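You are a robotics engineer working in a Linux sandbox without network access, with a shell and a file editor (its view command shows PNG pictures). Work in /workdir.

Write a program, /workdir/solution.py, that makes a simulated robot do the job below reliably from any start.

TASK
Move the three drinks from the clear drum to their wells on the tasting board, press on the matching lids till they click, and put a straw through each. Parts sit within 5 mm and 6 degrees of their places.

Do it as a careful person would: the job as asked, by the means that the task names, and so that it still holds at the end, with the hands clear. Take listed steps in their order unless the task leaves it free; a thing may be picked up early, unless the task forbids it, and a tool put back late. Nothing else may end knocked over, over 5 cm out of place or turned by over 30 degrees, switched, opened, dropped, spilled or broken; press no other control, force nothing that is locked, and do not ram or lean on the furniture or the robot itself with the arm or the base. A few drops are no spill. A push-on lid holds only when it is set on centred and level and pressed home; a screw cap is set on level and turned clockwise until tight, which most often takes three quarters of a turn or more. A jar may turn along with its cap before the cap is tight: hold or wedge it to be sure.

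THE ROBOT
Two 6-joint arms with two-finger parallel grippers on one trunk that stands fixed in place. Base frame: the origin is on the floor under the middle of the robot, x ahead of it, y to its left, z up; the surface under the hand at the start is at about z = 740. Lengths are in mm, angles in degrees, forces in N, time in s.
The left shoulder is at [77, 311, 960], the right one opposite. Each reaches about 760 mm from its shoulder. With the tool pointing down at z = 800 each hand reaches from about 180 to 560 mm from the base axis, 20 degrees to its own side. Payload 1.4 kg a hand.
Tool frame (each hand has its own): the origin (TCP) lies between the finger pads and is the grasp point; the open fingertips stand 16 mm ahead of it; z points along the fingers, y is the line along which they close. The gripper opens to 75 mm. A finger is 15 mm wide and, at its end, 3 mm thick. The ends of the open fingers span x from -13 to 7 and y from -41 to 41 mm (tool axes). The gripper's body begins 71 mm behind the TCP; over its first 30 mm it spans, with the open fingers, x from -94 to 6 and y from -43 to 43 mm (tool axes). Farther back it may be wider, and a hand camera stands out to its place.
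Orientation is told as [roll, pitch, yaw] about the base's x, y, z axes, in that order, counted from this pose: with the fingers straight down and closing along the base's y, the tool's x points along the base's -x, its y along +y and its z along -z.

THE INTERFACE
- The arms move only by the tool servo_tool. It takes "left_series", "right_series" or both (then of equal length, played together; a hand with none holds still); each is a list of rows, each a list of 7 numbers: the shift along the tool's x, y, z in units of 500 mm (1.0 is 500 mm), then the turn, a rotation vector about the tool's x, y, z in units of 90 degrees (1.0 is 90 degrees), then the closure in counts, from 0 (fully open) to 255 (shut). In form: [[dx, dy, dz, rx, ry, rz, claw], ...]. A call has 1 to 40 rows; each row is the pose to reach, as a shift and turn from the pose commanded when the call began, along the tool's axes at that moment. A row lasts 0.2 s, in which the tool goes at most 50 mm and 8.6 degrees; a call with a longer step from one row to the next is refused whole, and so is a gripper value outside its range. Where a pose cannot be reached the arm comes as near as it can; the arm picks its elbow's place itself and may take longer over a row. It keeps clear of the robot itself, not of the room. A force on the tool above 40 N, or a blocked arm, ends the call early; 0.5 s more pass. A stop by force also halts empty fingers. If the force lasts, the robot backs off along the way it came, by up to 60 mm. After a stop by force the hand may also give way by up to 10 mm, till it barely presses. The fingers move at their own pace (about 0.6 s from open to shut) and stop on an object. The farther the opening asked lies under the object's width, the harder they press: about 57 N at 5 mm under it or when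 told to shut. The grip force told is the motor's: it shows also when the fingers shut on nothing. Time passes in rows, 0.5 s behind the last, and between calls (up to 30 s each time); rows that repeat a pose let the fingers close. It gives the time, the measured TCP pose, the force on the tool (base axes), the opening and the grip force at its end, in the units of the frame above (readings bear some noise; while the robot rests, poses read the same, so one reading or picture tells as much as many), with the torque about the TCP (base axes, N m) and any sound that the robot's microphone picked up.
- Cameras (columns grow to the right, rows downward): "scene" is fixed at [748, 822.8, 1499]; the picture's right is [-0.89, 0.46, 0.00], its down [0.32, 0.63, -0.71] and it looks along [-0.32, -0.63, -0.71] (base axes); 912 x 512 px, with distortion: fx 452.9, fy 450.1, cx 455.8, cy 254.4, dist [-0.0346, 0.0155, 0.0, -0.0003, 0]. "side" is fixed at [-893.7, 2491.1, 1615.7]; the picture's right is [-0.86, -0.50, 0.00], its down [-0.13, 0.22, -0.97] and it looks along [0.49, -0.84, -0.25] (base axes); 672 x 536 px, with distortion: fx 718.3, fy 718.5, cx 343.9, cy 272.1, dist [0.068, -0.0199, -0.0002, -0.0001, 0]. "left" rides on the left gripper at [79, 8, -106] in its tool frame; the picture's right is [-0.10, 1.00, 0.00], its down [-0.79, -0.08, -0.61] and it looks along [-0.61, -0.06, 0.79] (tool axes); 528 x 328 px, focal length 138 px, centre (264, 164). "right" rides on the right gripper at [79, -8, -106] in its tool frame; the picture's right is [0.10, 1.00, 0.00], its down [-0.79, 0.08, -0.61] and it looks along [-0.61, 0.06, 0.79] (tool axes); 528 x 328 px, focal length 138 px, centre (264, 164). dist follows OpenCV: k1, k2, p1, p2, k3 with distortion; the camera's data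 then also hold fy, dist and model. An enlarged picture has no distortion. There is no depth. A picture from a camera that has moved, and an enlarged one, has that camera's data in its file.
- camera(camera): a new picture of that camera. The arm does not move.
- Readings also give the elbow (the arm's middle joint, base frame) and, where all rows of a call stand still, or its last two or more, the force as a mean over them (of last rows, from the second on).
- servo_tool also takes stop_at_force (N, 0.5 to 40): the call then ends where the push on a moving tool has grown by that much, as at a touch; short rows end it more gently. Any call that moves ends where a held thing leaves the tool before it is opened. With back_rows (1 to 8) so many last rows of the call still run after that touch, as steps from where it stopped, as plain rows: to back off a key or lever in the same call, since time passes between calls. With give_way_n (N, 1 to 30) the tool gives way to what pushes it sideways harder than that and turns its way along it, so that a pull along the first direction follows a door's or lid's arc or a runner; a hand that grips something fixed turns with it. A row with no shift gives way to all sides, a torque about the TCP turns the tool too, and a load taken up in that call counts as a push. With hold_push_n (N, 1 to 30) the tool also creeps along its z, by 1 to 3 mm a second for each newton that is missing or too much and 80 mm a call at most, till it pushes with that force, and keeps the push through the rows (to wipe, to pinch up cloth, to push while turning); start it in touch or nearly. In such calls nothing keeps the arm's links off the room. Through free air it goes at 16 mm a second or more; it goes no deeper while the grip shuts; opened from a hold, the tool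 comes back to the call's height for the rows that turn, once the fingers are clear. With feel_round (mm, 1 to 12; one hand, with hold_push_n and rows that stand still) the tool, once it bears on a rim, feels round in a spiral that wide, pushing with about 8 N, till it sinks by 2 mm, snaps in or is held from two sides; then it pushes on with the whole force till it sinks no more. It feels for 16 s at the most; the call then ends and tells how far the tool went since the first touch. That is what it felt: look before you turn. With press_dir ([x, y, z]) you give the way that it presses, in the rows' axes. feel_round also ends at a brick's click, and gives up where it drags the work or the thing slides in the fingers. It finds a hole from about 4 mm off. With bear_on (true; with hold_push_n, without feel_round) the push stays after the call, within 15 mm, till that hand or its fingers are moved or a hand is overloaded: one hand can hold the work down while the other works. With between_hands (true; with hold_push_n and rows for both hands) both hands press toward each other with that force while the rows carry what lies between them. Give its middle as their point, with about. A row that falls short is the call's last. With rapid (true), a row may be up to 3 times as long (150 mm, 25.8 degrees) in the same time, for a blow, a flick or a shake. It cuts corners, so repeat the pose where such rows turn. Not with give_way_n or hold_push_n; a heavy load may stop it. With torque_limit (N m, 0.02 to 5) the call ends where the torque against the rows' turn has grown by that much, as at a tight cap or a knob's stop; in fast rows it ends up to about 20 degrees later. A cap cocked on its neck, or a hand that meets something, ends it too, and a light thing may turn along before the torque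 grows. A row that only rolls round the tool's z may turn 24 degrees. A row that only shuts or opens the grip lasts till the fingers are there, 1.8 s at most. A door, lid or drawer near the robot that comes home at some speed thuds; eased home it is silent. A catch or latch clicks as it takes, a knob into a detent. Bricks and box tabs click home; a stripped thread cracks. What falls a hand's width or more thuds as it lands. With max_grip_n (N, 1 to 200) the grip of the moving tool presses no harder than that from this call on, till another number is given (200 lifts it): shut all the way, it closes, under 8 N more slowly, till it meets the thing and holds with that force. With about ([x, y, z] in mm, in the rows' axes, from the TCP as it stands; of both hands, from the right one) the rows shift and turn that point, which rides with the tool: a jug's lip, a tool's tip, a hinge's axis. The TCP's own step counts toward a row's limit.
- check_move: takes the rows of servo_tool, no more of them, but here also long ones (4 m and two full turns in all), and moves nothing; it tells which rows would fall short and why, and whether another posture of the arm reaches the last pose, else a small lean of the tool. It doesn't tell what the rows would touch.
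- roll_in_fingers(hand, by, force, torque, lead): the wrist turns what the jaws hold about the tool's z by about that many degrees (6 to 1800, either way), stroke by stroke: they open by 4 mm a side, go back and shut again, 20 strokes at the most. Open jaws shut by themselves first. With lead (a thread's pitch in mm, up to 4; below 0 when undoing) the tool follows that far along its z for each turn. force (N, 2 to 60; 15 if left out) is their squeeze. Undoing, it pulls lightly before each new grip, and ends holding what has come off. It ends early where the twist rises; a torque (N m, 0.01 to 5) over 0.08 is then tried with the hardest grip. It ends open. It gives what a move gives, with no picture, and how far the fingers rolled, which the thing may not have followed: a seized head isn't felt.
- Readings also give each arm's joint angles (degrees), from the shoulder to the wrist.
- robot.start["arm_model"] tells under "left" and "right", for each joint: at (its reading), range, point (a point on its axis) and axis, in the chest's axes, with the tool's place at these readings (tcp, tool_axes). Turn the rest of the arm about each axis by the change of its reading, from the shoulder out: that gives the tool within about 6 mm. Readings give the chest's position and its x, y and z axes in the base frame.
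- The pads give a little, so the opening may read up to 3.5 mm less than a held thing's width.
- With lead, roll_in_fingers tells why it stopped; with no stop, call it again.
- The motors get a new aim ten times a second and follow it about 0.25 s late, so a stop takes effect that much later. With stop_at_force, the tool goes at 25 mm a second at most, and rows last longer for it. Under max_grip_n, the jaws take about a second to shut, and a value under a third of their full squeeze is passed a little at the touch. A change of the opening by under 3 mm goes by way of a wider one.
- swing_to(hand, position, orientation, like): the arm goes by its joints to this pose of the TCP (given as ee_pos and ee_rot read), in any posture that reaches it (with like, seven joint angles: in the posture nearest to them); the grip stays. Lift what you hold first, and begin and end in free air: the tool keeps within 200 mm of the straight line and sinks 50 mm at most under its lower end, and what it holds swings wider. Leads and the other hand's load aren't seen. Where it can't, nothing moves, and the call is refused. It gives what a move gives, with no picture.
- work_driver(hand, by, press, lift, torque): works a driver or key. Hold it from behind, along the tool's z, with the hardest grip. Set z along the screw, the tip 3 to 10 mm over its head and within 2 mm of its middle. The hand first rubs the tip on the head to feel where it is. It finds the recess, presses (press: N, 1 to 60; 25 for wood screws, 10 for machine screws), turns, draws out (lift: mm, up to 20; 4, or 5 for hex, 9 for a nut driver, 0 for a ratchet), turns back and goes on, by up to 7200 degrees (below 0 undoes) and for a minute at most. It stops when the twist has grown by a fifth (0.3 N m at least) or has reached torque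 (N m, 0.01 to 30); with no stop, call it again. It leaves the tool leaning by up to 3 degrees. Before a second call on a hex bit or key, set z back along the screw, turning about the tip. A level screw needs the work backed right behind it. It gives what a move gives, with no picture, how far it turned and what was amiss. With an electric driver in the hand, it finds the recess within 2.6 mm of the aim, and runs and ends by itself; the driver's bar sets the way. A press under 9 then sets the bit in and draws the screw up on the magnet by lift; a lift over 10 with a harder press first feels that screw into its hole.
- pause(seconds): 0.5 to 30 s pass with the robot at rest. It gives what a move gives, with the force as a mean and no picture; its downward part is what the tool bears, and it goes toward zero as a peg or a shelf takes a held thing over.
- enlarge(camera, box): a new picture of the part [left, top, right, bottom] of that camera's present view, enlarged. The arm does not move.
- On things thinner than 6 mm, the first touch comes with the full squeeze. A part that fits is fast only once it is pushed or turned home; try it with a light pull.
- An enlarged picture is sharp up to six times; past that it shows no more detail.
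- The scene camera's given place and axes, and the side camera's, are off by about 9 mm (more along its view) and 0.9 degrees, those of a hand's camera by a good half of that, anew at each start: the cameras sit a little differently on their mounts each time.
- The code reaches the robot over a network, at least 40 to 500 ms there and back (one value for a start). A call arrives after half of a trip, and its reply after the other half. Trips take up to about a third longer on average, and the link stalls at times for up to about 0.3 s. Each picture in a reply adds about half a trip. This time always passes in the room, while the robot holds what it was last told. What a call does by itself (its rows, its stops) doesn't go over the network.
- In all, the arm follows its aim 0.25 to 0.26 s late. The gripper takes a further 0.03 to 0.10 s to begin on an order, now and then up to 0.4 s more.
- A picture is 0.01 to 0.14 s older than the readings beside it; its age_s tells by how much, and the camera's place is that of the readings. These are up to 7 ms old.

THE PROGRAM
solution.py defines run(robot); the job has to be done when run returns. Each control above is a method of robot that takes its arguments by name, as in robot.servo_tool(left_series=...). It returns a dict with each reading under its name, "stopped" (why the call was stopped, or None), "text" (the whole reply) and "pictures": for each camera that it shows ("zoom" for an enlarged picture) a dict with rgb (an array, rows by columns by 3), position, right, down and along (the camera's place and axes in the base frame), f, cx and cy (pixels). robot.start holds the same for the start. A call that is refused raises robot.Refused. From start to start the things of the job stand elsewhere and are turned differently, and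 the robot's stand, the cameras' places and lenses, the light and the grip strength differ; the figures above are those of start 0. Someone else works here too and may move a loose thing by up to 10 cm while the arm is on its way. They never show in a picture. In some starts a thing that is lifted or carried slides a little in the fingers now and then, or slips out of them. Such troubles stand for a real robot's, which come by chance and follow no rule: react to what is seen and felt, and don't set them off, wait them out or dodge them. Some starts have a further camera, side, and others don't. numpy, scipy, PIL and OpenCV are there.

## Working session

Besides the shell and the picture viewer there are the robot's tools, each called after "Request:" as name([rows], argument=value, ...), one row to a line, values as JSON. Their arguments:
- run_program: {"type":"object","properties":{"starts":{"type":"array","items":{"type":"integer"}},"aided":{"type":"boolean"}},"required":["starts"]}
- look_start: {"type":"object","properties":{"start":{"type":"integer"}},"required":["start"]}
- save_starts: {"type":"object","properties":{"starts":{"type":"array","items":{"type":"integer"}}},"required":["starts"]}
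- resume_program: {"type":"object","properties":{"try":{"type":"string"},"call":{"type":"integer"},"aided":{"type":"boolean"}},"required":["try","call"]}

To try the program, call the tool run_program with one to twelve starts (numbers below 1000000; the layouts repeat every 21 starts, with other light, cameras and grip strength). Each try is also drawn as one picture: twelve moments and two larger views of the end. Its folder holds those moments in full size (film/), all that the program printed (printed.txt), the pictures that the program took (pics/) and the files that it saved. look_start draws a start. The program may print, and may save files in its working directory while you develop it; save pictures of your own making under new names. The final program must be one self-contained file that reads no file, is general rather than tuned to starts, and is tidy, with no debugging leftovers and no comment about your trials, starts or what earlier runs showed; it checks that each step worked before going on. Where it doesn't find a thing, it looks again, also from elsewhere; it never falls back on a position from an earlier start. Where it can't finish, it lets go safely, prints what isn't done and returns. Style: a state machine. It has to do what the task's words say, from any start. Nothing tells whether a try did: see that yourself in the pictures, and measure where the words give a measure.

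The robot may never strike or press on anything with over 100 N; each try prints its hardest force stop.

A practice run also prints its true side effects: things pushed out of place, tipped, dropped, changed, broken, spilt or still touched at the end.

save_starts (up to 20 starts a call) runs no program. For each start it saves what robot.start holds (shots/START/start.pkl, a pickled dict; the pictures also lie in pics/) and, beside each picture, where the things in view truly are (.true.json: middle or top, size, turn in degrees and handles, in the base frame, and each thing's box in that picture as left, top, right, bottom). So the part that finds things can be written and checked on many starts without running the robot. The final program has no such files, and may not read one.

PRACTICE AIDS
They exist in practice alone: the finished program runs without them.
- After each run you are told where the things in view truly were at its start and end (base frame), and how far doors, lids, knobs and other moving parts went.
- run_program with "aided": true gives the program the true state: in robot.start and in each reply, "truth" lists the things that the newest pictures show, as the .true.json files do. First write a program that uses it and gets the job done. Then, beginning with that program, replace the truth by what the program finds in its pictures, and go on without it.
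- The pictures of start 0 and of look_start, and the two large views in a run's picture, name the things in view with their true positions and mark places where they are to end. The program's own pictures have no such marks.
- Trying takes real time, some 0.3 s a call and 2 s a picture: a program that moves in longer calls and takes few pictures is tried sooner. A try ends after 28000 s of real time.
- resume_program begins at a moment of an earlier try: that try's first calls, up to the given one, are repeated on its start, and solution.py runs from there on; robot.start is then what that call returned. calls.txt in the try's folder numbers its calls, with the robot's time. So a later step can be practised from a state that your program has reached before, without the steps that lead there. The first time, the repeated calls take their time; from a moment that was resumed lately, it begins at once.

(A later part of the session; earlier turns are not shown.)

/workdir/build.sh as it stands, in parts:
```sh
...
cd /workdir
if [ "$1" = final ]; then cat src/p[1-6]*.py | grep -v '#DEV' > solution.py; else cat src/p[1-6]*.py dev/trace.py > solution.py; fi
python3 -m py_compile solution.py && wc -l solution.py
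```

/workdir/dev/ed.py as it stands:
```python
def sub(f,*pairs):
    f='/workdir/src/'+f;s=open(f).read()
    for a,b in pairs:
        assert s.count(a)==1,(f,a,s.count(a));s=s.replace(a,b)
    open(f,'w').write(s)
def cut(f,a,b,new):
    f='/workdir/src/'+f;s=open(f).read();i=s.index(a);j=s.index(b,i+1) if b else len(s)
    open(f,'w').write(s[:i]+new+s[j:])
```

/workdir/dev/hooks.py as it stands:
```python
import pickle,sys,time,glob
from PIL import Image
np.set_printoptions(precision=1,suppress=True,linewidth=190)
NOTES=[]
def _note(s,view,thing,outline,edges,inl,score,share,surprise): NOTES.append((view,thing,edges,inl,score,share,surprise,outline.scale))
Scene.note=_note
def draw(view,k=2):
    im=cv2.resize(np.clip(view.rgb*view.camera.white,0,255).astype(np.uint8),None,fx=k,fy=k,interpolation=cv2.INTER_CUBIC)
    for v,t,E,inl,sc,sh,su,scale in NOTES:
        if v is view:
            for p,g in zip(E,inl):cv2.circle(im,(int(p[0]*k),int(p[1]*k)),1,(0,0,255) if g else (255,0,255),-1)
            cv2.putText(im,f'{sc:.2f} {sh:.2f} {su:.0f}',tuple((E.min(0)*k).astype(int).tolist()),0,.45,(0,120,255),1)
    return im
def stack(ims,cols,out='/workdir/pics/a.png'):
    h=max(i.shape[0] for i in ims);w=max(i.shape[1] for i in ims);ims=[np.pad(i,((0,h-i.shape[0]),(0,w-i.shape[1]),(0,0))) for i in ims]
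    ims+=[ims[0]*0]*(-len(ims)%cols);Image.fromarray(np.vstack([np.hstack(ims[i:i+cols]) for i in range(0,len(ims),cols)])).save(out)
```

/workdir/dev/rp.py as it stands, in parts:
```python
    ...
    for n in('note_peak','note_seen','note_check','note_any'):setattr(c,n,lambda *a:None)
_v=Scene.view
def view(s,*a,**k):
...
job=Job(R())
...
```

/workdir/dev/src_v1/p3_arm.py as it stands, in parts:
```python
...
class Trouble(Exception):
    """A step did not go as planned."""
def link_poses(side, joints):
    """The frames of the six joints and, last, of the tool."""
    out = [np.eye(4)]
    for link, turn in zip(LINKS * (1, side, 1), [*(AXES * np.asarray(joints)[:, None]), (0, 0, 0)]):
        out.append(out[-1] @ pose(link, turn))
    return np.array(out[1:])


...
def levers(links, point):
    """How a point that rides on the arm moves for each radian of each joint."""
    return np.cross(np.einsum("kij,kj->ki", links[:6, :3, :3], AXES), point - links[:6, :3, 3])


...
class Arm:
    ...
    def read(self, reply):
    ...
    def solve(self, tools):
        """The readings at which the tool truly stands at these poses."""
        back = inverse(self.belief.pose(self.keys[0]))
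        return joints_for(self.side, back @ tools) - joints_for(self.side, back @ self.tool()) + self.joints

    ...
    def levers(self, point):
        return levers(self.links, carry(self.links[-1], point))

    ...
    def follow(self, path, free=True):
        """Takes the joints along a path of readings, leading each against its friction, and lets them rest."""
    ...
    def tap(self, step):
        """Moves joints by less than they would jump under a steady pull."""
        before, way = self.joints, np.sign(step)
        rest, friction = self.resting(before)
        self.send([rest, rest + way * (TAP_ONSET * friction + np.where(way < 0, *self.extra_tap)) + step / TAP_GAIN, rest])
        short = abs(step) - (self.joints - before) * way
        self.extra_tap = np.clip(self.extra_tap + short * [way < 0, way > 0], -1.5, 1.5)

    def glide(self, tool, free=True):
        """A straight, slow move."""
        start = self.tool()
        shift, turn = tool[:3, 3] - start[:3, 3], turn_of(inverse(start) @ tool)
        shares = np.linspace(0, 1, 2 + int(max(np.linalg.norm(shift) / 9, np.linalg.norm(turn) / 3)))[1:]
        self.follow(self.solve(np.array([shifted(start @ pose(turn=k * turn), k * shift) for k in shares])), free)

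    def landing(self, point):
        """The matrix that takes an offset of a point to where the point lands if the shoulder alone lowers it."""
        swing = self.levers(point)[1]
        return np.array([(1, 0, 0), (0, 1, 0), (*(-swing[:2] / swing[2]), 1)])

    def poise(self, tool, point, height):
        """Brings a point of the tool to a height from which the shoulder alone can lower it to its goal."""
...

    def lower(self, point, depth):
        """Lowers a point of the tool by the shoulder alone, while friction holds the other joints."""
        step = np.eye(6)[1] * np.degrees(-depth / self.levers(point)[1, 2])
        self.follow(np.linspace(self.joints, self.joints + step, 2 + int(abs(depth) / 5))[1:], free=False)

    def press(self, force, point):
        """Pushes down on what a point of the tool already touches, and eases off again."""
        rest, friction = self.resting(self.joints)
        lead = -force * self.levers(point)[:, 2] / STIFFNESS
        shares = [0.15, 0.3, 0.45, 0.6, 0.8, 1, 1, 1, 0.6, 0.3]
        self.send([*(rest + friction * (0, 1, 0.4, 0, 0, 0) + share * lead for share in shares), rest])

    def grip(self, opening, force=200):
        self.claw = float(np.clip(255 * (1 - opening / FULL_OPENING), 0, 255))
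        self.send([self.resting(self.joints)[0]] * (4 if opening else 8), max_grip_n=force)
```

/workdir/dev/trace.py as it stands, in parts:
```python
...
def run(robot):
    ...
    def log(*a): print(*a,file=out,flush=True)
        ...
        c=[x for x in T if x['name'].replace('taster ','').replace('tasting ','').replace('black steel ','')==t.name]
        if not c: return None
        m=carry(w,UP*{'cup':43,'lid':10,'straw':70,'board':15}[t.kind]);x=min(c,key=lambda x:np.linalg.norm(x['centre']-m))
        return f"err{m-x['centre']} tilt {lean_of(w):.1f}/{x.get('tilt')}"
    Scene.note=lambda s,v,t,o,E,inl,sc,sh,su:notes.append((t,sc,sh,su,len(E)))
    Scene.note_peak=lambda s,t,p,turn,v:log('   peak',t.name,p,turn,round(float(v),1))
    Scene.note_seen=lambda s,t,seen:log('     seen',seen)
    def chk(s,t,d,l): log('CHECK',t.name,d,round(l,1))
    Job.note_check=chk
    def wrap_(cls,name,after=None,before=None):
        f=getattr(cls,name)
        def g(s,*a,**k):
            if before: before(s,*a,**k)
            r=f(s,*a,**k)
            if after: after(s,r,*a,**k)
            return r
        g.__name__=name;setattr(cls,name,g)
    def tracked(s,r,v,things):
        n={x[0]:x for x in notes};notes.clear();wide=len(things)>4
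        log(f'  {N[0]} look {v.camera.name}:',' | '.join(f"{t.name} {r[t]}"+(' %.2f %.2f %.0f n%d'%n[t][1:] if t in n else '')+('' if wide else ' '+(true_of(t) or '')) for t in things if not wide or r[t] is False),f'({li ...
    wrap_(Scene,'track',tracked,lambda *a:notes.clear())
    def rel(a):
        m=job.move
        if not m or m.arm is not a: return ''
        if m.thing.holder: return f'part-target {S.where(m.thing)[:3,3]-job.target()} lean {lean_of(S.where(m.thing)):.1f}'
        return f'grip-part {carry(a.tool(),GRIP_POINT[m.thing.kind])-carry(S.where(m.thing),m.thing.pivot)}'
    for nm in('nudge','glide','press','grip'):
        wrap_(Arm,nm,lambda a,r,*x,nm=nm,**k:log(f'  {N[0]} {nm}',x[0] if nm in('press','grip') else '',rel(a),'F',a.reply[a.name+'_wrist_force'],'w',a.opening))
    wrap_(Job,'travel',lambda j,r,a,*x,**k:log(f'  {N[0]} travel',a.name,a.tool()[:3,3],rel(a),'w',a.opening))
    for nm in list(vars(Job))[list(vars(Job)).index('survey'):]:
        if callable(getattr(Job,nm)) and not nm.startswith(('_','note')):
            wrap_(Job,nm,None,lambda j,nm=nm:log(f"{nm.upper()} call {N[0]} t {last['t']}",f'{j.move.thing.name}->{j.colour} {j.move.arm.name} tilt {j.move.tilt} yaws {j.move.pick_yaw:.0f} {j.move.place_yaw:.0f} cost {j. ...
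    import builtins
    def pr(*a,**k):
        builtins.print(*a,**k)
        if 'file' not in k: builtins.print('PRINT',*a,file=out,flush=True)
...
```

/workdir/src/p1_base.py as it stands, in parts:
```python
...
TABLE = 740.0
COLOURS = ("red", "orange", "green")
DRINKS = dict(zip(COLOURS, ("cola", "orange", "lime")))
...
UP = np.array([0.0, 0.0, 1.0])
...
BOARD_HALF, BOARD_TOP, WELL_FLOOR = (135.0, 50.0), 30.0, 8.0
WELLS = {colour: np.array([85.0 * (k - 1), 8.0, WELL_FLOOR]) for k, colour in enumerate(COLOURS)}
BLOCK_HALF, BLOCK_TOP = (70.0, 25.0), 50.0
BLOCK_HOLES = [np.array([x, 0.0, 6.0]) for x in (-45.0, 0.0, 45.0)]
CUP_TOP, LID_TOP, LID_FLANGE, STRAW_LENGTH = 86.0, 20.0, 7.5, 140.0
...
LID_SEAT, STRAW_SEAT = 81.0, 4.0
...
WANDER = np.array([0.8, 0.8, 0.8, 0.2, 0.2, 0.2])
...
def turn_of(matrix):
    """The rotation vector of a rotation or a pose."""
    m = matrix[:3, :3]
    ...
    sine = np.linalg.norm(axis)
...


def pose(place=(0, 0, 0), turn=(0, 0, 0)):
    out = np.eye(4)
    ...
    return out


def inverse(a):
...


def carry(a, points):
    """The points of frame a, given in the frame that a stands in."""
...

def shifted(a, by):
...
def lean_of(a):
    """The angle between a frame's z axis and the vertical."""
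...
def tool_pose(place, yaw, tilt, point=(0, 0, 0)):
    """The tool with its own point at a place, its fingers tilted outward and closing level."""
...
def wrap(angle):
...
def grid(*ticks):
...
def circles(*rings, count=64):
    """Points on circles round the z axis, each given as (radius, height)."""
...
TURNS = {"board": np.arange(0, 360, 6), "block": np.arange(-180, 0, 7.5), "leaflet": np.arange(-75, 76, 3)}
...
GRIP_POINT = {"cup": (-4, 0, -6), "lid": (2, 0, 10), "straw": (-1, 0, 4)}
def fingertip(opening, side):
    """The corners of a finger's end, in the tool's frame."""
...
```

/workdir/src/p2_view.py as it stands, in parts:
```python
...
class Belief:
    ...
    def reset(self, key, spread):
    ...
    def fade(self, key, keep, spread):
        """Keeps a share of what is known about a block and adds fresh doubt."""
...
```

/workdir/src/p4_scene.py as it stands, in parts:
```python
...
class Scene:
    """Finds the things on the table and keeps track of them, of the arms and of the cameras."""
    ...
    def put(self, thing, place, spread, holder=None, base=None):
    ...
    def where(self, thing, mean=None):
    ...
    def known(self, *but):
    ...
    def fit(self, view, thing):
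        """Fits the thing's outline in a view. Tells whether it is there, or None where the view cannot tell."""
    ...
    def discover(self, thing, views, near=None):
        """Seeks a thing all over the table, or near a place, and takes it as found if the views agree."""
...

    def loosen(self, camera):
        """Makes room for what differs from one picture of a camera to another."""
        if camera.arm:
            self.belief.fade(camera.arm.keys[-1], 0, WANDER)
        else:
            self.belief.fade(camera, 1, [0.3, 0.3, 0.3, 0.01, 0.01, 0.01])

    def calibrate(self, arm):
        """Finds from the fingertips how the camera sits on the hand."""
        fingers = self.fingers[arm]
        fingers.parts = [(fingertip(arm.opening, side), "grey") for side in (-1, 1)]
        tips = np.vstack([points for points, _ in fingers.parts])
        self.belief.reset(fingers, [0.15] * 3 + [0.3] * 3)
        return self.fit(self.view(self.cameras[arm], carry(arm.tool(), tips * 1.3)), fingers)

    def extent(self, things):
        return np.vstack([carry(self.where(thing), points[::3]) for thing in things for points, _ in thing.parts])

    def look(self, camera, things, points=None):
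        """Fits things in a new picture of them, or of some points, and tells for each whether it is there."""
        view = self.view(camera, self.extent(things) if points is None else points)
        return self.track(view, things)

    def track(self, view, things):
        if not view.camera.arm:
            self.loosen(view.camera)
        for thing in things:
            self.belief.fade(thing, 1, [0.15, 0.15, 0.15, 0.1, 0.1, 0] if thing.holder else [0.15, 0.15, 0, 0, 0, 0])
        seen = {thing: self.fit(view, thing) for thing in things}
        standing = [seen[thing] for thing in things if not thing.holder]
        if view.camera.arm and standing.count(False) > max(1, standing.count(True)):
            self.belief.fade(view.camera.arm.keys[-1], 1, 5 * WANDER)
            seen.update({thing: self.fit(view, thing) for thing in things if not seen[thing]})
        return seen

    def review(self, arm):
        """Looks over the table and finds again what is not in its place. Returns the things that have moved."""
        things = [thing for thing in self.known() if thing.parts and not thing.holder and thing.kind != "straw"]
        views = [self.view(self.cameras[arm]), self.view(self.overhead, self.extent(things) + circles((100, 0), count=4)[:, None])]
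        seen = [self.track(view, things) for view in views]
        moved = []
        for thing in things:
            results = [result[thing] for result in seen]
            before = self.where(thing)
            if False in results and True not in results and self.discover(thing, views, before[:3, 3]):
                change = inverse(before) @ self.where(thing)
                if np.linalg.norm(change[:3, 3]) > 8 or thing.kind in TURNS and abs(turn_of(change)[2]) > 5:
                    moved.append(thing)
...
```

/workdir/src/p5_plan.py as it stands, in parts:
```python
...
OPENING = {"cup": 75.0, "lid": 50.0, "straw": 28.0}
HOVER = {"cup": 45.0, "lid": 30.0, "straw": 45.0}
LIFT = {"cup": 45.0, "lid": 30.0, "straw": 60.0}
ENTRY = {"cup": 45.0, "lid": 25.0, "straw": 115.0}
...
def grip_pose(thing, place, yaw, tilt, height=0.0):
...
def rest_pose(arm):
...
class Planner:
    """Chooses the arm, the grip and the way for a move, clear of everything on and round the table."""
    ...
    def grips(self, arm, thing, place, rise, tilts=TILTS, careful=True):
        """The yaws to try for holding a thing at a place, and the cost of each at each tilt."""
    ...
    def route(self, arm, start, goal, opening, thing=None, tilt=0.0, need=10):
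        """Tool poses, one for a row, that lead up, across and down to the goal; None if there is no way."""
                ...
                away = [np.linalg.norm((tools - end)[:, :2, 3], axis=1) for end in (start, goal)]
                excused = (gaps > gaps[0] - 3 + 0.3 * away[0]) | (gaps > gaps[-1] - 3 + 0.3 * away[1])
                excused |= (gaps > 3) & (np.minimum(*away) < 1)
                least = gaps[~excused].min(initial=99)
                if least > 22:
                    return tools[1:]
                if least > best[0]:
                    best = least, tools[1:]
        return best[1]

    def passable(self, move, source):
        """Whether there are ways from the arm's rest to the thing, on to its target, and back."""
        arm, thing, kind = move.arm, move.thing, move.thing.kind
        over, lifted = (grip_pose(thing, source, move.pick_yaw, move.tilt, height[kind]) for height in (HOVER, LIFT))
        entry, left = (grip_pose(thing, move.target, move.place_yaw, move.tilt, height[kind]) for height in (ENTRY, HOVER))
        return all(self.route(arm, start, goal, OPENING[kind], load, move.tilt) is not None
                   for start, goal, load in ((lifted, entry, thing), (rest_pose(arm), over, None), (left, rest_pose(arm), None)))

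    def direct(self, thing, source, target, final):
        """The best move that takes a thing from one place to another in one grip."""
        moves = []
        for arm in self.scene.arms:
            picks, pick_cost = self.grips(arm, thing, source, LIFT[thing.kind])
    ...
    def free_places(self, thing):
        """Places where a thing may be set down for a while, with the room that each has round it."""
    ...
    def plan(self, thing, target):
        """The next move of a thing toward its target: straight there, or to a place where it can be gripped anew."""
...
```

```bash
cd /workdir/dev && python3 - <<'E'
from ed import *
cut('p3_arm.py','    def landing(','    def lower(','''    def poise(self, tool, point, height, slack):
        """Brings a point of the tool to a height from which the shoulder alone can lower it to its goal.

        Tells whether it was there already, within the slack.
        """
        goal = self.solve(tool)
        links = link_poses(self.side, goal)
        goal[1] += np.degrees(height / levers(links, carry(links[-1], point))[1, 2])
        for count in range(9):
            step, effect = goal - self.joints, np.radians(self.levers(point))
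            effect[:, :2] -= np.outer(effect[:, 2], effect[1, :2] / effect[1, 2])
            miss, fine = step @ effect, np.zeros(6)
            lean = np.hypot(step[1:4].sum() - miss[2] / effect[1, 2], step[4])
            if count == 0 and max(np.linalg.norm(miss[:2]), abs(miss[2]) - 2, lean - 0.8) < slack:
                return True
            if np.linalg.norm(miss) > 6 or lean > 1.3 + 0.3 * count:
                self.follow(np.linspace(self.joints, goal, 2 + int(abs(step).max() / 1.5))[1:])
                continue
            if abs(miss[2]) > 2.5:
                fine[1] = miss[2] / effect[1, 2]
            elif np.linalg.norm(miss[:2]) > 0.55:
                across = 0 if abs(miss @ effect[0]) > 2.2 * np.linalg.norm(effect[0]) else 4
                fine[[3, across]] = np.linalg.solve(effect[[3, across], :2].T, miss[:2])
                fine *= abs(fine) * np.linalg.norm(effect[:, :2], axis=1) > 0.3
            if not fine.any():
                break
            self.tap(fine)
        return False

''')
cut('p4_scene.py','    def calibrate(',None,'''    def calibrate(self, arm):
        """Finds from the fingertips how the camera sits on the hand, and tells whether that worked."""
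        fingers = self.fingers[arm]
        fingers.parts = [(fingertip(arm.opening, side), "grey") for side in (-1, 1)]
        tips = np.vstack([points for points, _ in fingers.parts])
        self.belief.reset(fingers, [0.15] * 3 + [0.3] * 3)
        return self.fit(self.view(self.cameras[arm], carry(arm.tool(), tips * 1.4)), fingers)

    def extent(self, things):
        return np.vstack([carry(self.where(thing), points[::3]) for thing in things for points, _ in thing.parts])

    def look(self, camera, things):
        """Fits things in a new picture of them, and tells for each whether it is there."""
        return self.track(self.view(camera, self.extent(things)), things)

    def track(self, view, things):
        if not view.camera.arm:
            self.loosen(view.camera)
        for thing in things:
            self.belief.fade(thing, 1, [0.15, 0.15, 0.3, 0.3, 0.3, 0] if thing.holder else [0.15, 0.15, 0, 0, 0, 0])
        seen = {thing: self.fit(view, thing) for thing in things}
        standing = [seen[thing] for thing in things if not thing.holder]
        if view.camera.arm and standing.count(False) > max(1, standing.count(True)):
            self.belief.fade(view.camera.arm.keys[-1], 1, 5 * WANDER)
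            seen.update({thing: self.fit(view, thing) for thing in things if not seen[thing]})
        return seen

    def review(self, arm):
        """Looks over the table and finds again what is not in its place. Returns the things that have moved."""
        things = [thing for thing in self.known() if thing.parts and not (thing.holder or thing.base)]
        views = [self.view(self.cameras[arm]), self.view(self.overhead, self.extent(things) + circles((100, 0), count=4)[:, None])]
        seen = [self.track(view, things) for view in views]
        if not all(any(result[thing] for result in seen) for thing in things):
            views += [self.view(camera) for camera in self.cameras.values() if camera.arm is not arm]
            seen.append(self.track(views[-1], things))
        moved = []
        for thing in things:
            results = [result[thing] for result in seen]
            before = self.where(thing)
            if False in results and True not in results and self.discover(thing, views, before[:3, 3]):
                change = inverse(before) @ self.where(thing)
                if np.linalg.norm(change[:3, 3]) > 8 or thing.kind in TURNS and abs(turn_of(change)[2]) > 5:
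                    moved.append(thing)
        return moved
''')
sub('p5_plan.py',('''        return best
''','''        return best

    def onward(self, move, target=None):
        """The move for a thing that is in the hand already: to a target if it can be, or else to a free place."""
        arm, thing = move.arm, move.thing
        places, room = self.free_places(thing)
        order = np.argsort(np.linalg.norm(places - arm.tool()[:3, 3], axis=1) - 3 * np.minimum(room, 90))
        for place in [target] * (target is not None) + list(places[order[:60]]):
            yaws, cost = self.grips(arm, thing, place, ENTRY[thing.kind], np.array([move.tilt]))
            goal = grip_pose(thing, place, yaws[cost.argmin()], move.tilt, ENTRY[thing.kind])
            if np.isfinite(cost.min()) and self.route(arm, arm.tool(), goal, arm.opening, thing, move.tilt, 4) is not None:
                return move._replace(target=place, place_yaw=yaws[cost.argmin()], final=place is target)
        raise Trouble(f"there is no place to set the {thing.name} down")
'''))
E
cat > ../src/p6_job.py <<'E'


# ---------------------------------------------------------------- the job

# For each loose part: the opening that holds it, the grip's force, its weight, and how loosely its pose in the
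# fingers is known.
HELD_OPENING = {"cup": 55.5, "lid": 32.0, "straw": 6.0}
SQUEEZE = {"cup": 20, "lid": 40, "straw": 40}
WEIGHT = {"cup": 1.2, "lid": 0.1, "straw": 0.1}
IN_HAND = {"cup": [2, 1, 3, 2, 5, 0], "lid": [2, 1, 2, 2, 5, 0], "straw": [0.7, 0.7, 3, 2, 5, 0]}
# How high a part sits over the floor of its well, and how far over that seat it first meets what it goes into.
SEAT = {"cup": 0.0, "lid": LID_SEAT, "straw": STRAW_SEAT}
MOUTH = {"cup": BOARD_TOP - WELL_FLOOR, "lid": CUP_TOP - LID_SEAT, "straw": LID_SEAT + LID_TOP - STRAW_SEAT}
# Where the left hand's camera looks over the table from: the tool's place, yaw and tilt.
LOOKOUTS = [((370, 130, 1060), -8, 38), ((400, 400, 1050), 15, 35), ((480, 200, 1040), -20, 50), ((300, 200, 1040), -20, 10)]
TRIES = 6


class Job:
    """The state machine. Each state is a method that does one step, checks it and returns the next state."""

    def __init__(self, robot):
        self.robot, self.scene = robot, Scene(robot)
        self.planner = Planner(self.scene)
        self.lookouts = itertools.cycle(LOOKOUTS)
        self.calibrated = set()
        self.placed = {}
        self.failures = collections.Counter()
        self.move = self.colour = None

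    def run(self):
        state = self.survey
        while state:
            try:
                state = state()
            except (Trouble, self.robot.Refused) as trouble:
                print(f"{state.__name__}: {trouble}")
                self.note_trouble()  #DEV
                thing = self.move and self.move.thing
                self.failures[thing] += 1
                state = self.recover if self.failures[thing] < 2 * TRIES else None
        self.report()

    # ---- what the states share

    def travel(self, arm, goal, thing=None):
        tools = self.planner.route(arm, arm.tool(), goal, arm.opening, thing, self.move.tilt if thing else 0, need=2)
        if tools is None:
            raise Trouble(f"there is no clear way for the {arm.name} hand")
        arm.follow(arm.solve(tools))

    def rest(self, arm):
        if np.linalg.norm((arm.tool() - rest_pose(arm))[:3, 3]) > 40:
            self.travel(arm, rest_pose(arm))

    def seat(self, kind, colour):
        """Where a part's underside belongs, and the thing that it goes on."""
        scene = self.scene
        if kind == "cup":
            return carry(scene.where(scene.board), WELLS[colour]), scene.board
        under = (scene.cups if kind == "lid" else scene.lids)[colour]
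        return scene.where(under)[:3, 3] + UP * (SEAT[kind] - SEAT[under.kind]), under

    def target(self):
        """Where the present move ends, and on what; on nothing means on the table."""
        if self.move.final:
            return self.seat(self.move.thing.kind, self.colour)
        return self.move.target, self.scene.block if self.move.thing.kind == "straw" else None

    def mouth(self):
        support = self.target()[1]
        return 0.0 if not support else MOUTH[self.move.thing.kind] if self.move.final else BLOCK_TOP - BLOCK_HOLES[0][2]

    def offset(self):
        """Where the part's underside is, from its target."""
        return self.scene.where(self.move.thing)[:3, 3] - self.target()[0]

    def grip_goal(self, height=0.0):
        """The tool pose at a height over the grip on the part, and the point of the tool that grips."""
        move, thing = self.move, self.move.thing
        place = carry(self.scene.where(thing), thing.pivot) - thing.pivot
        return grip_pose(thing, place, move.pick_yaw, move.tilt, height), GRIP_POINT[thing.kind]

    def held_goal(self, height=0.0):
        """The tool pose that holds the part upright at a height over its target, and the part's foot in the tool."""
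        move = self.move
        tool, part = move.arm.tool(), self.scene.where(move.thing)
        foot = (inverse(tool) @ part)[:3, 3]
        goal = pose(turn=np.degrees(np.cross(part[:3, 2], UP))) @ tool
        goal = pose(turn=UP * wrap(move.place_yaw - np.degrees(np.arctan2(-goal[0, 1], goal[1, 1])))) @ goal
        return shifted(goal, self.target()[0] + UP * height - carry(goal, foot)), foot

    def holding(self):
        return abs(self.move.arm.opening - HELD_OPENING[self.move.thing.kind]) < 4

    def watch(self, things, overhead=False):
        """Looks at things from the hand, and from overhead too if that is asked for or the hand misses one."""
        scene = self.scene
        seen = [scene.look(scene.cameras[self.move.arm], things)]
        if overhead or not all(seen[0].values()):
            seen.append(scene.look(scene.overhead, things))
        for thing in things:
            results = [result[thing] for result in seen]
            if False in results and True not in results:
                raise Trouble(f"the {thing.name} is not where it should be")

    def watch_part(self, afresh=False, overhead=False):
        """Looks at the part and at what it goes on. Afresh, it allows that the part has slid in the fingers."""
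        thing, support = self.move.thing, self.target()[1]
        if thing.holder and not self.holding():
            raise Trouble(f"the {thing.name} has left the fingers")
        if afresh:
            self.scene.belief.reset(thing, IN_HAND[thing.kind])
        self.watch([support, thing] if support else [thing], overhead)

    def close_in(self, look, aim, height, slack):
        """Looks and corrects till the tool is poised at a height over the pose that aim gives. Returns its height."""
        arm = self.move.arm
        for count in range(8):
            look()
            goal, point = aim()
            if arm.poise(goal, point, height, slack + 0.2 * count):
                return carry(arm.tool(), point)[2] - carry(goal, point)[2]
        raise Trouble(f"the {arm.name} hand does not settle")

    def report(self):
        missing = [f"the {DRINKS[colour]} drink's {kind}" for kind in SEAT for colour in COLOURS if (kind, colour) not in self.placed]
        print(f"Not done: {', '.join(missing)}." if missing else "Done: three drinks in their wells, with lids and straws.")

    # ---- states

    def survey(self):
        """Looks over the table from several places and finds all that is not known."""
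        scene, self.move = self.scene, None
        views = [] if scene.known() else [scene.view(camera) for camera in scene.cameras.values()]

        def look_from(arm):
            if arm not in self.calibrated and scene.calibrate(arm):
                self.calibrated.add(arm)
            views.append(scene.view(scene.cameras[arm]))
        for arm in scene.arms:
            self.rest(arm)
            look_from(arm)
        views.insert(0, scene.view(scene.overhead, grid((150, 850), (-550, 650), (TABLE, 900))))
        for place, yaw, tilt in LOOKOUTS:
            for arm in scene.arms:
                self.travel(arm, tool_pose(np.multiply(place, (1, arm.side, 1)), yaw * arm.side, tilt))
                look_from(arm)
                self.rest(arm)
            if scene.complete(views) and len(self.calibrated) == len(scene.arms):
                break
        return self.choose if {scene.board, scene.block} <= set(scene.known()) else self.finish

    def choose(self):
        """Plans the next move: all cups, then all lids, then all straws, and of each the far one first."""
        scene, self.move = self.scene, None
        for under, kind in zip([None, *SEAT], SEAT):
            seats = {colour: self.seat(kind, colour)[0] for colour in COLOURS
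                     if (kind, colour) not in self.placed and (not under or (under, colour) in self.placed)}
            options = []
            for colour in sorted(seats, key=lambda colour: -np.linalg.norm(seats[colour])):
                moves = [self.planner.plan(thing, seats[colour]) for thing in scene.known(*self.placed.values())
                         if thing.kind == kind and thing.colour in (None, colour) and self.failures[thing] < TRIES]
                options += [(move, colour) for move in moves if move]
                if any(move.cost < 8 for move, _ in options):
                    break
            if options:
                self.move, self.colour = min(options, key=lambda option: option[0].cost)
                return self.reach
        return self.finish

    def reach(self):
        """Takes the open hand over the part, and plans anew if anything has been moved meanwhile."""
        arm, thing = self.move.arm, self.move.thing
        for other in self.scene.arms:
            if other is not arm:
                self.rest(other)
        if abs(arm.opening - OPENING[thing.kind]) > 3:
            arm.grip(OPENING[thing.kind])
        self.travel(arm, self.grip_goal(HOVER[thing.kind])[0])
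        return self.choose if self.scene.review(arm) else self.grasp

    def grasp(self):
        """Lowers the fingers round the part, shuts them and lifts it."""
        scene, arm, thing = self.scene, self.move.arm, self.move.thing
        stop = 6.0 if thing.kind == "lid" else 0.0
        for height in (HOVER[thing.kind] - 15, stop):
            self.watch([thing])
            arm.glide(self.grip_goal(height)[0])
        height = self.close_in(lambda: self.watch([thing]), self.grip_goal, stop, 1.3)
        if stop:
            arm.touch_down(GRIP_POINT[thing.kind], height)
            self.watch([thing])
        arm.grip(0, SQUEEZE[thing.kind])
        if not self.holding():
            raise Trouble(f"the fingers missed the {thing.name}")
        tool = arm.tool()
        middle = carry(tool, carry(inverse(tool) @ scene.where(thing), thing.pivot) * (1, 0, 1))
        scene.put(thing, pose(middle - thing.pivot, UP * self.move.pick_yaw), IN_HAND[thing.kind], holder=arm)
        arm.weight, arm.clicked = WEIGHT[thing.kind], False
        arm.glide(shifted(tool, UP * LIFT[thing.kind]), free=False)
        self.watch([thing])
        return self.bring

    def bring(self):
        """Carries the part over its target, and goes on to the target's new place if that has been moved."""
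        arm, thing = self.move.arm, self.move.thing
        self.travel(arm, self.held_goal(ENTRY[thing.kind])[0], thing)
        if self.scene.review(arm):
            self.move = self.planner.onward(self.move, self.seat(thing.kind, self.colour)[0])
            return self.bring
        return self.enter

    def enter(self):
        """Lines the part up and lowers it into the mouth of what it goes on."""
        arm, thing, mouth = self.move.arm, self.move.thing, self.mouth()
        height = self.close_in(lambda: self.watch_part(afresh=True, overhead=self.move.final),
                               lambda: self.held_goal(mouth - 2), 10, 0.9 if mouth else 3)
        deep = mouth > 10
        if deep:
            arm.lower(self.held_goal()[1], height + 8)
        else:
            arm.touch_down(self.held_goal()[1], height)
        self.watch_part(overhead=self.move.final)
        offset = self.offset()
        if mouth and not arm.clicked and (np.linalg.norm(offset[:2]) > (4.5 if deep else 2.8) or offset[2] > mouth + (-2.5 if deep else 1.5)):
            raise Trouble(f"the {thing.name} has not found its way in")
        return self.sink if deep else self.press if mouth else self.let_go

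    def sink(self):
        """Takes a cup or a straw down to its seat, centred."""
        arm, thing = self.move.arm, self.move.thing
        arm.glide(self.held_goal(4)[0], free=False)
        height = self.close_in(self.watch_part, self.held_goal, 4, 1.3)
        arm.touch_down(self.held_goal()[1], height)
        self.watch_part()
        if self.offset()[2] > 3.5:
            raise Trouble(f"the {thing.name} has not gone all the way down")
        return self.let_go

    def press(self):
        """Presses the lid, harder each time, till it clicks."""
        arm = self.move.arm
        for force in (6, 18, 24, 30):
            if not arm.clicked:
                arm.press(force, self.held_goal()[1])
        if not arm.clicked:
            raise Trouble(f"the {self.move.thing.name} has not clicked")
        return self.let_go

    def let_go(self):
        arm, thing = self.move.arm, self.move.thing
        place, support = self.target()
        arm.weight = 0.0
        self.scene.put(thing, pose(place), [2.5, 2.5, 2, 2, 2, 0], base=support)
        arm.grip(OPENING[thing.kind])
        arm.glide(shifted(arm.tool(), UP * HOVER[thing.kind]))
        return self.check

    def check(self):
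        """Measures, with the hand clear, whether the part sits at its target."""
        scene, thing = self.scene, self.move.thing
        self.watch_part(overhead=True)
        part, (place, support) = scene.where(thing), self.target()
        miss = carry(part, thing.pivot / 2) - thing.pivot / 2 - place
        self.note_check(thing, miss, lean_of(part))  #DEV
        if self.move.final and thing.kind != "lid" and (np.linalg.norm(miss) > 4.5 or lean_of(part) > 5):
            raise Trouble(f"the {thing.name} sits askew")
        scene.put(thing, pose(place + miss * (1, 1, 0)), [1, 1, 0.3, 0.2, 0.2, 0], base=support)
        if self.move.final:
            self.placed[thing.kind, self.colour] = thing
        else:
            self.failures[thing] += 1
        return self.choose

    def recover(self):
        """Backs the hand off. A part that is still held is brought again; any other is sought and fetched anew."""
        if not self.move:
            return self.survey
        scene, arm, thing = self.scene, self.move.arm, self.move.thing
        if thing.holder and thing.kind == "lid" and arm.clicked:
            return self.let_go
        if thing.holder and self.holding():
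            arm.glide(shifted(arm.tool(), UP * np.clip(ENTRY[thing.kind] - self.offset()[2], 0, ENTRY[thing.kind])), free=False)
            scene.belief.reset(thing, 2 * np.array(IN_HAND[thing.kind]))
            self.watch([thing])
            scene.put(thing, scene.where(thing), IN_HAND[thing.kind], holder=arm)
            self.move = self.planner.onward(self.move, self.seat(thing.kind, self.colour)[0] if self.failures[thing] < TRIES else None)
            return self.bring
        arm.weight = 0.0
        arm.grip(OPENING[thing.kind])
        self.rest(arm)
        if thing.holder or not thing.base:
            thing.anchor = thing.holder = None
        return self.survey

    def finish(self):
        for arm in self.scene.arms:
            self.rest(arm)


def run(robot):
    Job(robot).run()
E
python3 - <<'E'
from ed import *
sub('p3_arm.py',('''    def press(self''','''    def touch_down(self, point, height):
        """Lowers a point of the tool onto what lies about this far under it."""
        floor = carry(self.tool(), point)[2] - height
        for _ in range(3):
            before = carry(self.tool(), point)[2]
            self.lower(point, max(before - floor, 0) + 3)
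            after = carry(self.tool(), point)[2]
            if after < floor + 0.5 or after > before - 0.5:
                break

    def press(self'''))
sub('p4_scene.py',('''    def loosen(''','''    def complete(self, views):
        """Seeks in the views all that is not known, and tells whether nothing is missing."""
        for view in views if self.known() else []:
            self.loosen(view.camera)
            self.track(view, [thing for thing in self.known() if thing.parts and not thing.base])
        for thing in self.things:
            if thing.anchor is None and thing.kind != "straw" and self.discover(thing, views) and thing is self.block:
                for straw, hole in zip(self.straws, BLOCK_HOLES):
                    self.put(straw, self.where(thing) @ pose(hole), [1.5, 1.5, 0.3, 0.6, 0.6, 0], base=thing)
        return len(self.known()) == len(self.things)

    def loosen('''))
sub('p6_job.py',('''        self.lookouts = itertools.cycle(LOOKOUTS)
''',''))
s=open('trace.py').read()
s=s.replace("for nm in('nudge','glide','press','grip'):","for nm in('poise','lower','glide','press','grip'):").replace("{S.where(m.thing)[:3,3]-job.target()}","{job.offset()}")
s=s.replace("x[0] if nm in('press','grip') else ''","x[0] if nm in('press','grip') else r if nm=='poise' else ''").replace(",'F',a.reply[a.name+'_wrist_force']","")
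s=s.replace("        if not m or m.arm is not a: return ''","        if not m or m.arm is not a or m.thing.anchor is None: return ''")
s=s.replace("    Job.note_check=chk\n","""    Job.note_check=chk
    def trb(s):
        if s.move and s.move.thing.anchor is not None:
            S.view(S.overhead,S.extent([s.move.thing])+circles((100,-50),count=4)[:,None]);S.view(S.cameras[s.move.arm]);log('   trouble pics',N[0]-1,N[0])
    Job.note_trouble=trb
""")
open('trace.py','w').write(s)
s=open('rp.py').read()
s=s.replace("_v=Scene.view","""def trb(s):
    if s.move and s.move.thing.anchor is not None: s.scene.view(s.scene.overhead);s.scene.view(s.scene.cameras[s.move.arm])
Job.note_trouble=trb
_v=Scene.view""")
open('rp.py','w').write(s)
E
cd .. && ./build.sh
```

```text
1484 solution.pyTraceback (most recent call last):
  File "<stdin>", line 77, in <module>
  File "/workdir/dev/ed.py", line 4, in sub
    assert s.count(a)==1,(f,a,s.count(a));s=s.replace(a,b)
           ^^^^^^^^^^^^^
AssertionError: ('/workdir/src/p5_plan.py', '        return best\n', 2)
```

Request:
run_program(starts=[4,6], aided=true)

```text
start 4: the program crashed; ended at 142 s after 101 calls; force stops 0; side effects: taster orange is still touched; picture: runs/021_start4/film.png
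truly, at the start (base frame, mm): tasting board middle [456.0, 164.0, 755.0], turned -109.0 degrees; cola taster cup middle [428.0, 497.0, 797.0], turned 122.0 degrees; black steel straw middle [530.0, -85.0, 816.0], turned -90.0 degrees; orange taster cup middle [538.0, 431.0, 797.0], turned 57.0 degrees; black steel straw middle [530.0, -130.0, 816.0], turned -90.0 degrees; lime taster cup middle [623.0, 238.0, 783.0], turned -94.0 degrees; black steel straw middle [530.0, -175.0, 816.0], turned -90.0 degrees; red taster lid middle [474.0, -214.0, 750.0], turned -92.0 degrees; orange taster lid middle [381.0, -231.0, 750.0], turned 38.0 degrees; green taster lid middle [435.0, -116.0, 750.0], turned -88.0 degrees
truly, at the end (base frame, mm): tasting board middle [456.0, 164.0, 755.0], turned -109.0 degrees; cola taster cup middle [492.0, 242.0, 791.0], turned 98.0 degrees; black steel straw middle [530.0, -85.0, 816.0], turned -90.0 degrees; orange taster cup middle [542.0, 432.0, 846.0], turned 57.0 degrees; black steel straw middle [530.0, -130.0, 816.0], turned -90.0 degrees; lime taster cup middle [623.0, 238.0, 783.0], turned -94.0 degrees; black steel straw middle [530.0, -175.0, 816.0], turned -90.0 degrees; red taster lid middle [474.0, -214.0, 750.0], turned -92.0 degrees; orange taster lid middle [381.0, -231.0, 750.0], turned 38.0 degrees; green taster lid middle [435.0, -116.0, 750.0], turned -88.0 degrees; tasting leaflet middle [813.0, 213.0, 873.0], turned -89.0 degrees
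grasp: the orange cup is not where it should be
recover: the orange cup is not where it should be
recover: the orange cup is not where it should be
recover: the orange cup is not where it should be
recover: the orange cup is not where it should be
recover: the orange cup is not where it should be
recover: the orange cup is not where it should be
Traceback (most recent call last):
  File "solution.py", line 1483, in run
    try: job.run()
         ~~~~~~~^^
  File "solution.py", line 1148, in run
    state = state()
  File "solution.py", line 1459, in g
    r=f(s,*a,**k)
  File "solution.py", line 1401, in recover
    self.move = self.planner.onward(self.move, self.seat(thing.kind, self.colour)[0] if self.failures[thing] < TRIES else None)
                ^^^^^^^^^^^^^^^^^^^
AttributeError: 'Planner' object has no attribute 'onward'

start 6: the program ran to its end; ended at 138 s after 128 calls; force stops 0; side effects: taster orange is still touched; picture: runs/021_start6/film.png
truly, at the start (base frame, mm): tasting board middle [500.0, 50.0, 755.0], turned -156.0 degrees; cola taster cup middle [537.0, 374.0, 797.0], turned 143.0 degrees; black steel straw middle [530.0, -135.0, 816.0], turned -90.0 degrees; orange taster cup middle [407.0, 373.0, 797.0], turned 28.0 degrees; black steel straw middle [530.0, -180.0, 816.0], turned -90.0 degrees; lime taster cup middle [349.0, 275.0, 783.0], turned -90.0 degrees; black steel straw middle [530.0, -225.0, 816.0], turned -90.0 degrees; red taster lid middle [595.0, -248.0, 750.0], turned 3.0 degrees; orange taster lid middle [410.0, -141.0, 750.0], turned 155.0 degrees; green taster lid middle [429.0, -250.0, 750.0], turned -179.0 degrees
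truly, at the end (base frame, mm): tasting board middle [500.0, 50.0, 755.0], turned -156.0 degrees; cola taster cup middle [580.0, 78.0, 791.0], turned 111.0 degrees; black steel straw middle [530.0, -135.0, 816.0], turned -90.0 degrees; orange taster cup middle [507.0, 39.0, 842.0], turned -2.0 degrees; black steel straw middle [530.0, -180.0, 816.0], turned -90.0 degrees; lime taster cup middle [349.0, 275.0, 783.0], turned -90.0 degrees; black steel straw middle [530.0, -225.0, 816.0], turned -90.0 degrees; red taster lid middle [595.0, -248.0, 750.0], turned 3.0 degrees; orange taster lid middle [410.0, -141.0, 750.0], turned 155.0 degrees; green taster lid middle [429.0, -250.0, 750.0], turned -179.0 degrees; tasting leaflet middle [806.0, 127.0, 873.0], turned -92.0 degrees
enter: the orange cup is not where it should be
recover: the orange cup is not where it should be
recover: the orange cup is not where it should be
recover: the orange cup is not where it should be
recover: the orange cup is not where it should be
recover: the orange cup is not where it should be
recover: the orange cup is not where it should be
recover: the orange cup is not where it should be
recover: the orange cup is not where it should be
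recover: the orange cup is not where it should be
recover: the orange cup is not where it should be
recover: the orange cup is not where it should be
Not done: the orange drink's cup, the lime drink's cup, the cola drink's lid, the orange drink's lid, the lime drink's lid, the cola drink's straw, the orange drink's straw, the lime drink's straw.
```

```bash
cd /workdir/dev && cat >> ../src/p5_plan.py <<'E'

    def onward(self, move, target=None):
        """The move for a thing that is in the hand already: to a target if it can be, or else to a free place."""
        arm, thing = move.arm, move.thing
        places, room = self.free_places(thing)
        order = np.argsort(np.linalg.norm(places - arm.tool()[:3, 3], axis=1) - 3 * np.minimum(room, 90))
        for place in [target] * (target is not None) + list(places[order[:60]]):
            yaws, cost = self.grips(arm, thing, place, ENTRY[thing.kind], np.array([move.tilt]))
            goal = grip_pose(thing, place, yaws[cost.argmin()], move.tilt, ENTRY[thing.kind])
            if np.isfinite(cost.min()) and self.route(arm, arm.tool(), goal, arm.opening, thing, move.tilt, 4) is not None:
                return move._replace(target=place, place_yaw=yaws[cost.argmin()], final=place is target)
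        raise Trouble(f"there is no place to set the {thing.name} down")
E
awk '/^CHOOSE/{f=1} f' ../runs/021_start6/trace.txt | head -95 | cut -c1-200
```

```text
CHOOSE call 15 t 21.5 
REACH call 15 t 21.5 cola cup->red left tilt 30.0 yaws 9 -24 cost 0.3 final True
  16 travel left [527.4 376.1 877.9] grip-part [ 0.4 -0.1 45.1] w 75.0
  18 look left:  (2 ok)
  18 look scene: orange lid False (6 ok)
  19 look right: board False 0.40 0.36 1 n360 (6 ok)
GRASP call 19 t 44.0 
  20 look left: cola cup True 0.91 0.93 3 n110 err[-11.3   3.3  -0.1] tilt 0.1/0 
  21 glide  grip-part [-1.   0.2 30.9] w 75.0
  22 look left: cola cup True 0.83 0.93 4 n111 err[-11.5   3.5  -0.1] tilt 0.1/0 
  23 glide  grip-part [ 1.2 -0.3  0.3] w 75.0
  24 look left: cola cup True 0.78 0.89 1 n112 err[-11.5   3.5  -0.1] tilt 0.1/0 
  25 poise False grip-part [-0.1 -0.2 -0.2] w 75.0
  26 look left: cola cup True 0.76 0.88 5 n112 err[-11.4   3.7  -0.1] tilt 0.0/0 
  26 poise True grip-part [-0.4 -0.5 -0.5] w 75.0
  27 grip 0 grip-part [-0.4 -0.6 -0.5] w 55.5
  28 glide  part-target [-41.6 298.3  52.2] lean 0.5 w 55.3
  29 look left: cola cup True 0.81 0.63 2 n102 err[-9.   3.5 -1.2] tilt 0.7/0 
BRING call 29 t 56.3 
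  30 travel left [563.2  80.7 872.6] part-target [-1.7  0.4 44.5] lean 0.3 w 55.3
  32 look left:  (5 ok)
  32 look scene:  (3 ok)
ENTER call 32 t 63.9 
  33 look left: board True 0.82 0.93 0 n229 err[-13.1   1.7   0.2] tilt 0.1/0 | cola cup True 0.73 0.66 1 n102 err[-10.5   1.9  -1. ] tilt 0.9/1 
  34 look scene: board True 0.88 0.84 1 n302 err[-13.1   1.8   0.2] tilt 0.1/0 | cola cup False 0.89 0.49 5 n67 err[-10.5   1.9  -1. ] tilt 1.0/1 
  36 poise False part-target [ 3.6 -1.7 32.2] lean 1.4 w 55.3
  37 look left: board True 0.83 0.94 1 n220 err[-13.1   1.7   0.2] tilt 0.1/0 | cola cup True 0.73 0.67 1 n102 err[-10.3   1.6  -1. ] tilt 1.4/1 
  38 look scene: board True 0.88 0.84 0 n297 err[-13.1   1.7   0.2] tilt 0.1/0 | cola cup False 0.89 0.42 5 n67 err[-10.3   1.5  -1. ] tilt 1.4/1 
  38 poise True part-target [ 3.8 -1.7 31.9] lean 1.4 w 55.3
  39 lower  part-target [-2.5  0.9 12.9] lean 0.6 w 55.3
  40 look left: board True 0.81 0.95 2 n230 err[-13.2   1.8   0.2] tilt 0.1/0 | cola cup True 0.73 0.70 5 n102 err[-10.9   1.2  -1.9] tilt 0.6/1 
  41 look scene: board True 0.87 0.82 0 n297 err[-13.2   1.8   0.1] tilt 0.1/0 | cola cup False 0.79 0.37 5 n67 err[-10.9   1.2  -1.9] tilt 0.6/1 
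SINK call 41 t 71.9 
  42 glide  part-target [2.2 0.2 6.6] lean 0.4 w 55.3
  43 look left: board True 0.82 0.94 4 n226 err[-13.    2.    0.1] tilt 0.1/0 | cola cup True 0.72 0.72 1 n102 err[-10.4   1.6  -1.6] tilt 0.6/1 
  43 poise True part-target [ 2.  -0.8  6.3] lean 0.6 w 55.3
  44 lower  part-target [0.9 0.  2. ] lean 0.3 w 55.3
  45 lower  part-target [ 0.6 -0.7  2. ] lean 0.3 w 55.3
  46 look left: board True 0.82 0.94 2 n228 err[-13.1   1.9   0.1] tilt 0.1/0 | cola cup True 0.69 0.76 0 n102 err[-10.1   0.6  -1.7] tilt 0.5/0 
LET_GO call 46 t 77.9 
  47 grip 75.0 grip-part [-1.7  1.   2.8] w 75.0
  48 glide  grip-part [ 0.4  0.1 56.6] w 75.0
CHECK call 48 t 82.2 
  49 look left: board True 0.81 0.92 2 n182 err[-13.2   1.8   0.1] tilt 0.1/0 | cola cup True 0.72 0.75 1 n110 err[-12.3   1.4  -1.2] tilt 0.4/0 
  50 look scene: board True 0.86 0.83 1 n303 err[-13.2   1.9   0.1] tilt 0.1/0 | cola cup True 0.83 0.86 3 n113 err[-13.1   1.8  -0.2] tilt 0.3/0 
CHECK cola cup [-0.8  0.8 -0.3] 0.3
CHOOSE call 50 t 82.2 
REACH call 50 t 82.2 orange cup->orange left tilt 24.0 yaws 13 -18 cost 0.1 final True
  51 travel left [393.8 377.7 880.5] grip-part [ 0.3  1.2 47.7] w 75.0
  53 look left:  (3 ok)
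  53 look scene:  (7 ok)
GRASP call 53 t 88.3 
  54 look left: orange cup True 0.51 0.82 1 n109 err[-12.2   3.9  -0. ] tilt 0.1/0 
  55 glide  grip-part [-0.6  1.1 30.2] w 75.0
  56 look left: orange cup True 0.46 0.80 1 n111 err[-12.3   4.   -0. ] tilt 0.1/0 
  57 glide  grip-part [0.7 0.7 1.9] w 75.0
  58 look left: orange cup True 0.44 0.78 0 n111 err[-12.3   4.   -0. ] tilt 0.1/0 
  58 poise True grip-part [0.6 0.7 1.9] w 75.0
  59 grip 0 grip-part [1.1 0.8 2.2] w 54.9
  60 glide  part-target [-95.2 333.4  52.4] lean 0.2 w 54.7
  61 look left: orange cup False 0.61 0.39 5 n101 err[-12.4   5.2   0.6] tilt 0.2/0 
  62 look scene: orange cup True 0.74 0.83 1 n48 err[-12.4   4.4   1.2] tilt 1.5/0 
BRING call 62 t 98.6 
  63 travel left [489.5  45.6 873.2] part-target [ 0.1  0.5 44.4] lean 0.1 w 54.7
  65 look left:  (5 ok)
  65 look scene:  (3 ok)
ENTER call 65 t 104.7 
  66 look left: board True 0.82 0.93 1 n224 err[-13.4   2.    0.2] tilt 0.1/0 | orange cup True 0.49 0.59 7 n101 err[-12.4   3.1  -0.2] tilt 4.5/2 
  67 look scene: board True 0.90 0.86 1 n289 err[-13.4   2.    0.2] tilt 0.1/0 | orange cup False 0.40 0.35 6 n69 err[-12.4   3.1  -0.2] tilt 4.5/2 
  69 poise False part-target [ 3.2 -2.  30. ] lean 1.3 w 54.7
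  70 look left: board True 0.83 0.93 1 n224 err[-13.4   2.    0.2] tilt 0.1/0 | orange cup False 0.46 0.51 7 n101 err[-12.3   3.3  -0. ] tilt 6.8/7 
  71 look scene: board True 0.89 0.86 0 n264 err[-13.4   2.    0.2] tilt 0.1/0 | orange cup False 0.51 0.34 7 n67 err[-12.3   3.3  -0. ] tilt 6.8/7 
PRINT enter: the orange cup is not where it should be
   trouble pics 72 73
RECOVER call 73 t 110.5 
  74 glide  part-target [ 7.8 -4.5 48.5] lean 7.2 w 54.7
  75 look left: orange cup False 0.50 0.44 2 n99 err[-13.3   2.5  -0.7] tilt 7.2/7 
  76 look scene: orange cup False 0.58 0.28 2 n67 err[-13.3   2.5  -0.7] tilt 7.2/7 
PRINT recover: the orange cup is not where it should be
   trouble pics 77 78
RECOVER call 78 t 113.3 
  79 glide  part-target [ 7.7 -4.5 48.6] lean 7.2 w 54.7
  80 look left: orange cup False 0.51 0.45 1 n99 err[-13.3   2.5  -0.6] tilt 7.2/7 
  81 look scene: orange cup False 0.59 0.29 2 n66 err[-13.3   2.5  -0.6] tilt 7.2/7 
PRINT recover: the orange cup is not where it should be
   trouble pics 82 83
RECOVER call 83 t 115.7 
  84 glide  part-target [ 8.3 -4.7 49.1] lean 7.3 w 54.7
  85 look left: orange cup False 0.51 0.47 1 n99 err[-12.9   2.3  -0.1] tilt 7.3/7 
  86 look scene: orange cup False 0.58 0.33 2 n67 err[-12.9   2.3  -0.1] tilt 7.3/7 
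PRINT recover: the orange cup is not where it should be
   trouble pics 87 88
RECOVER call 88 t 118.2 
  89 glide  part-target [ 8.2 -4.9 49.2] lean 7.3 w 54.7
  90 look left: orange cup False 0.50 0.43 1 n100 err[-12.9   2.2  -0. ] tilt 7.3/7 
```

```bash
cd /workdir && OMP_NUM_THREADS=1 python3 dev/rp.py 021_start6 33,61,66,67 700
```

```text
(no output)
```

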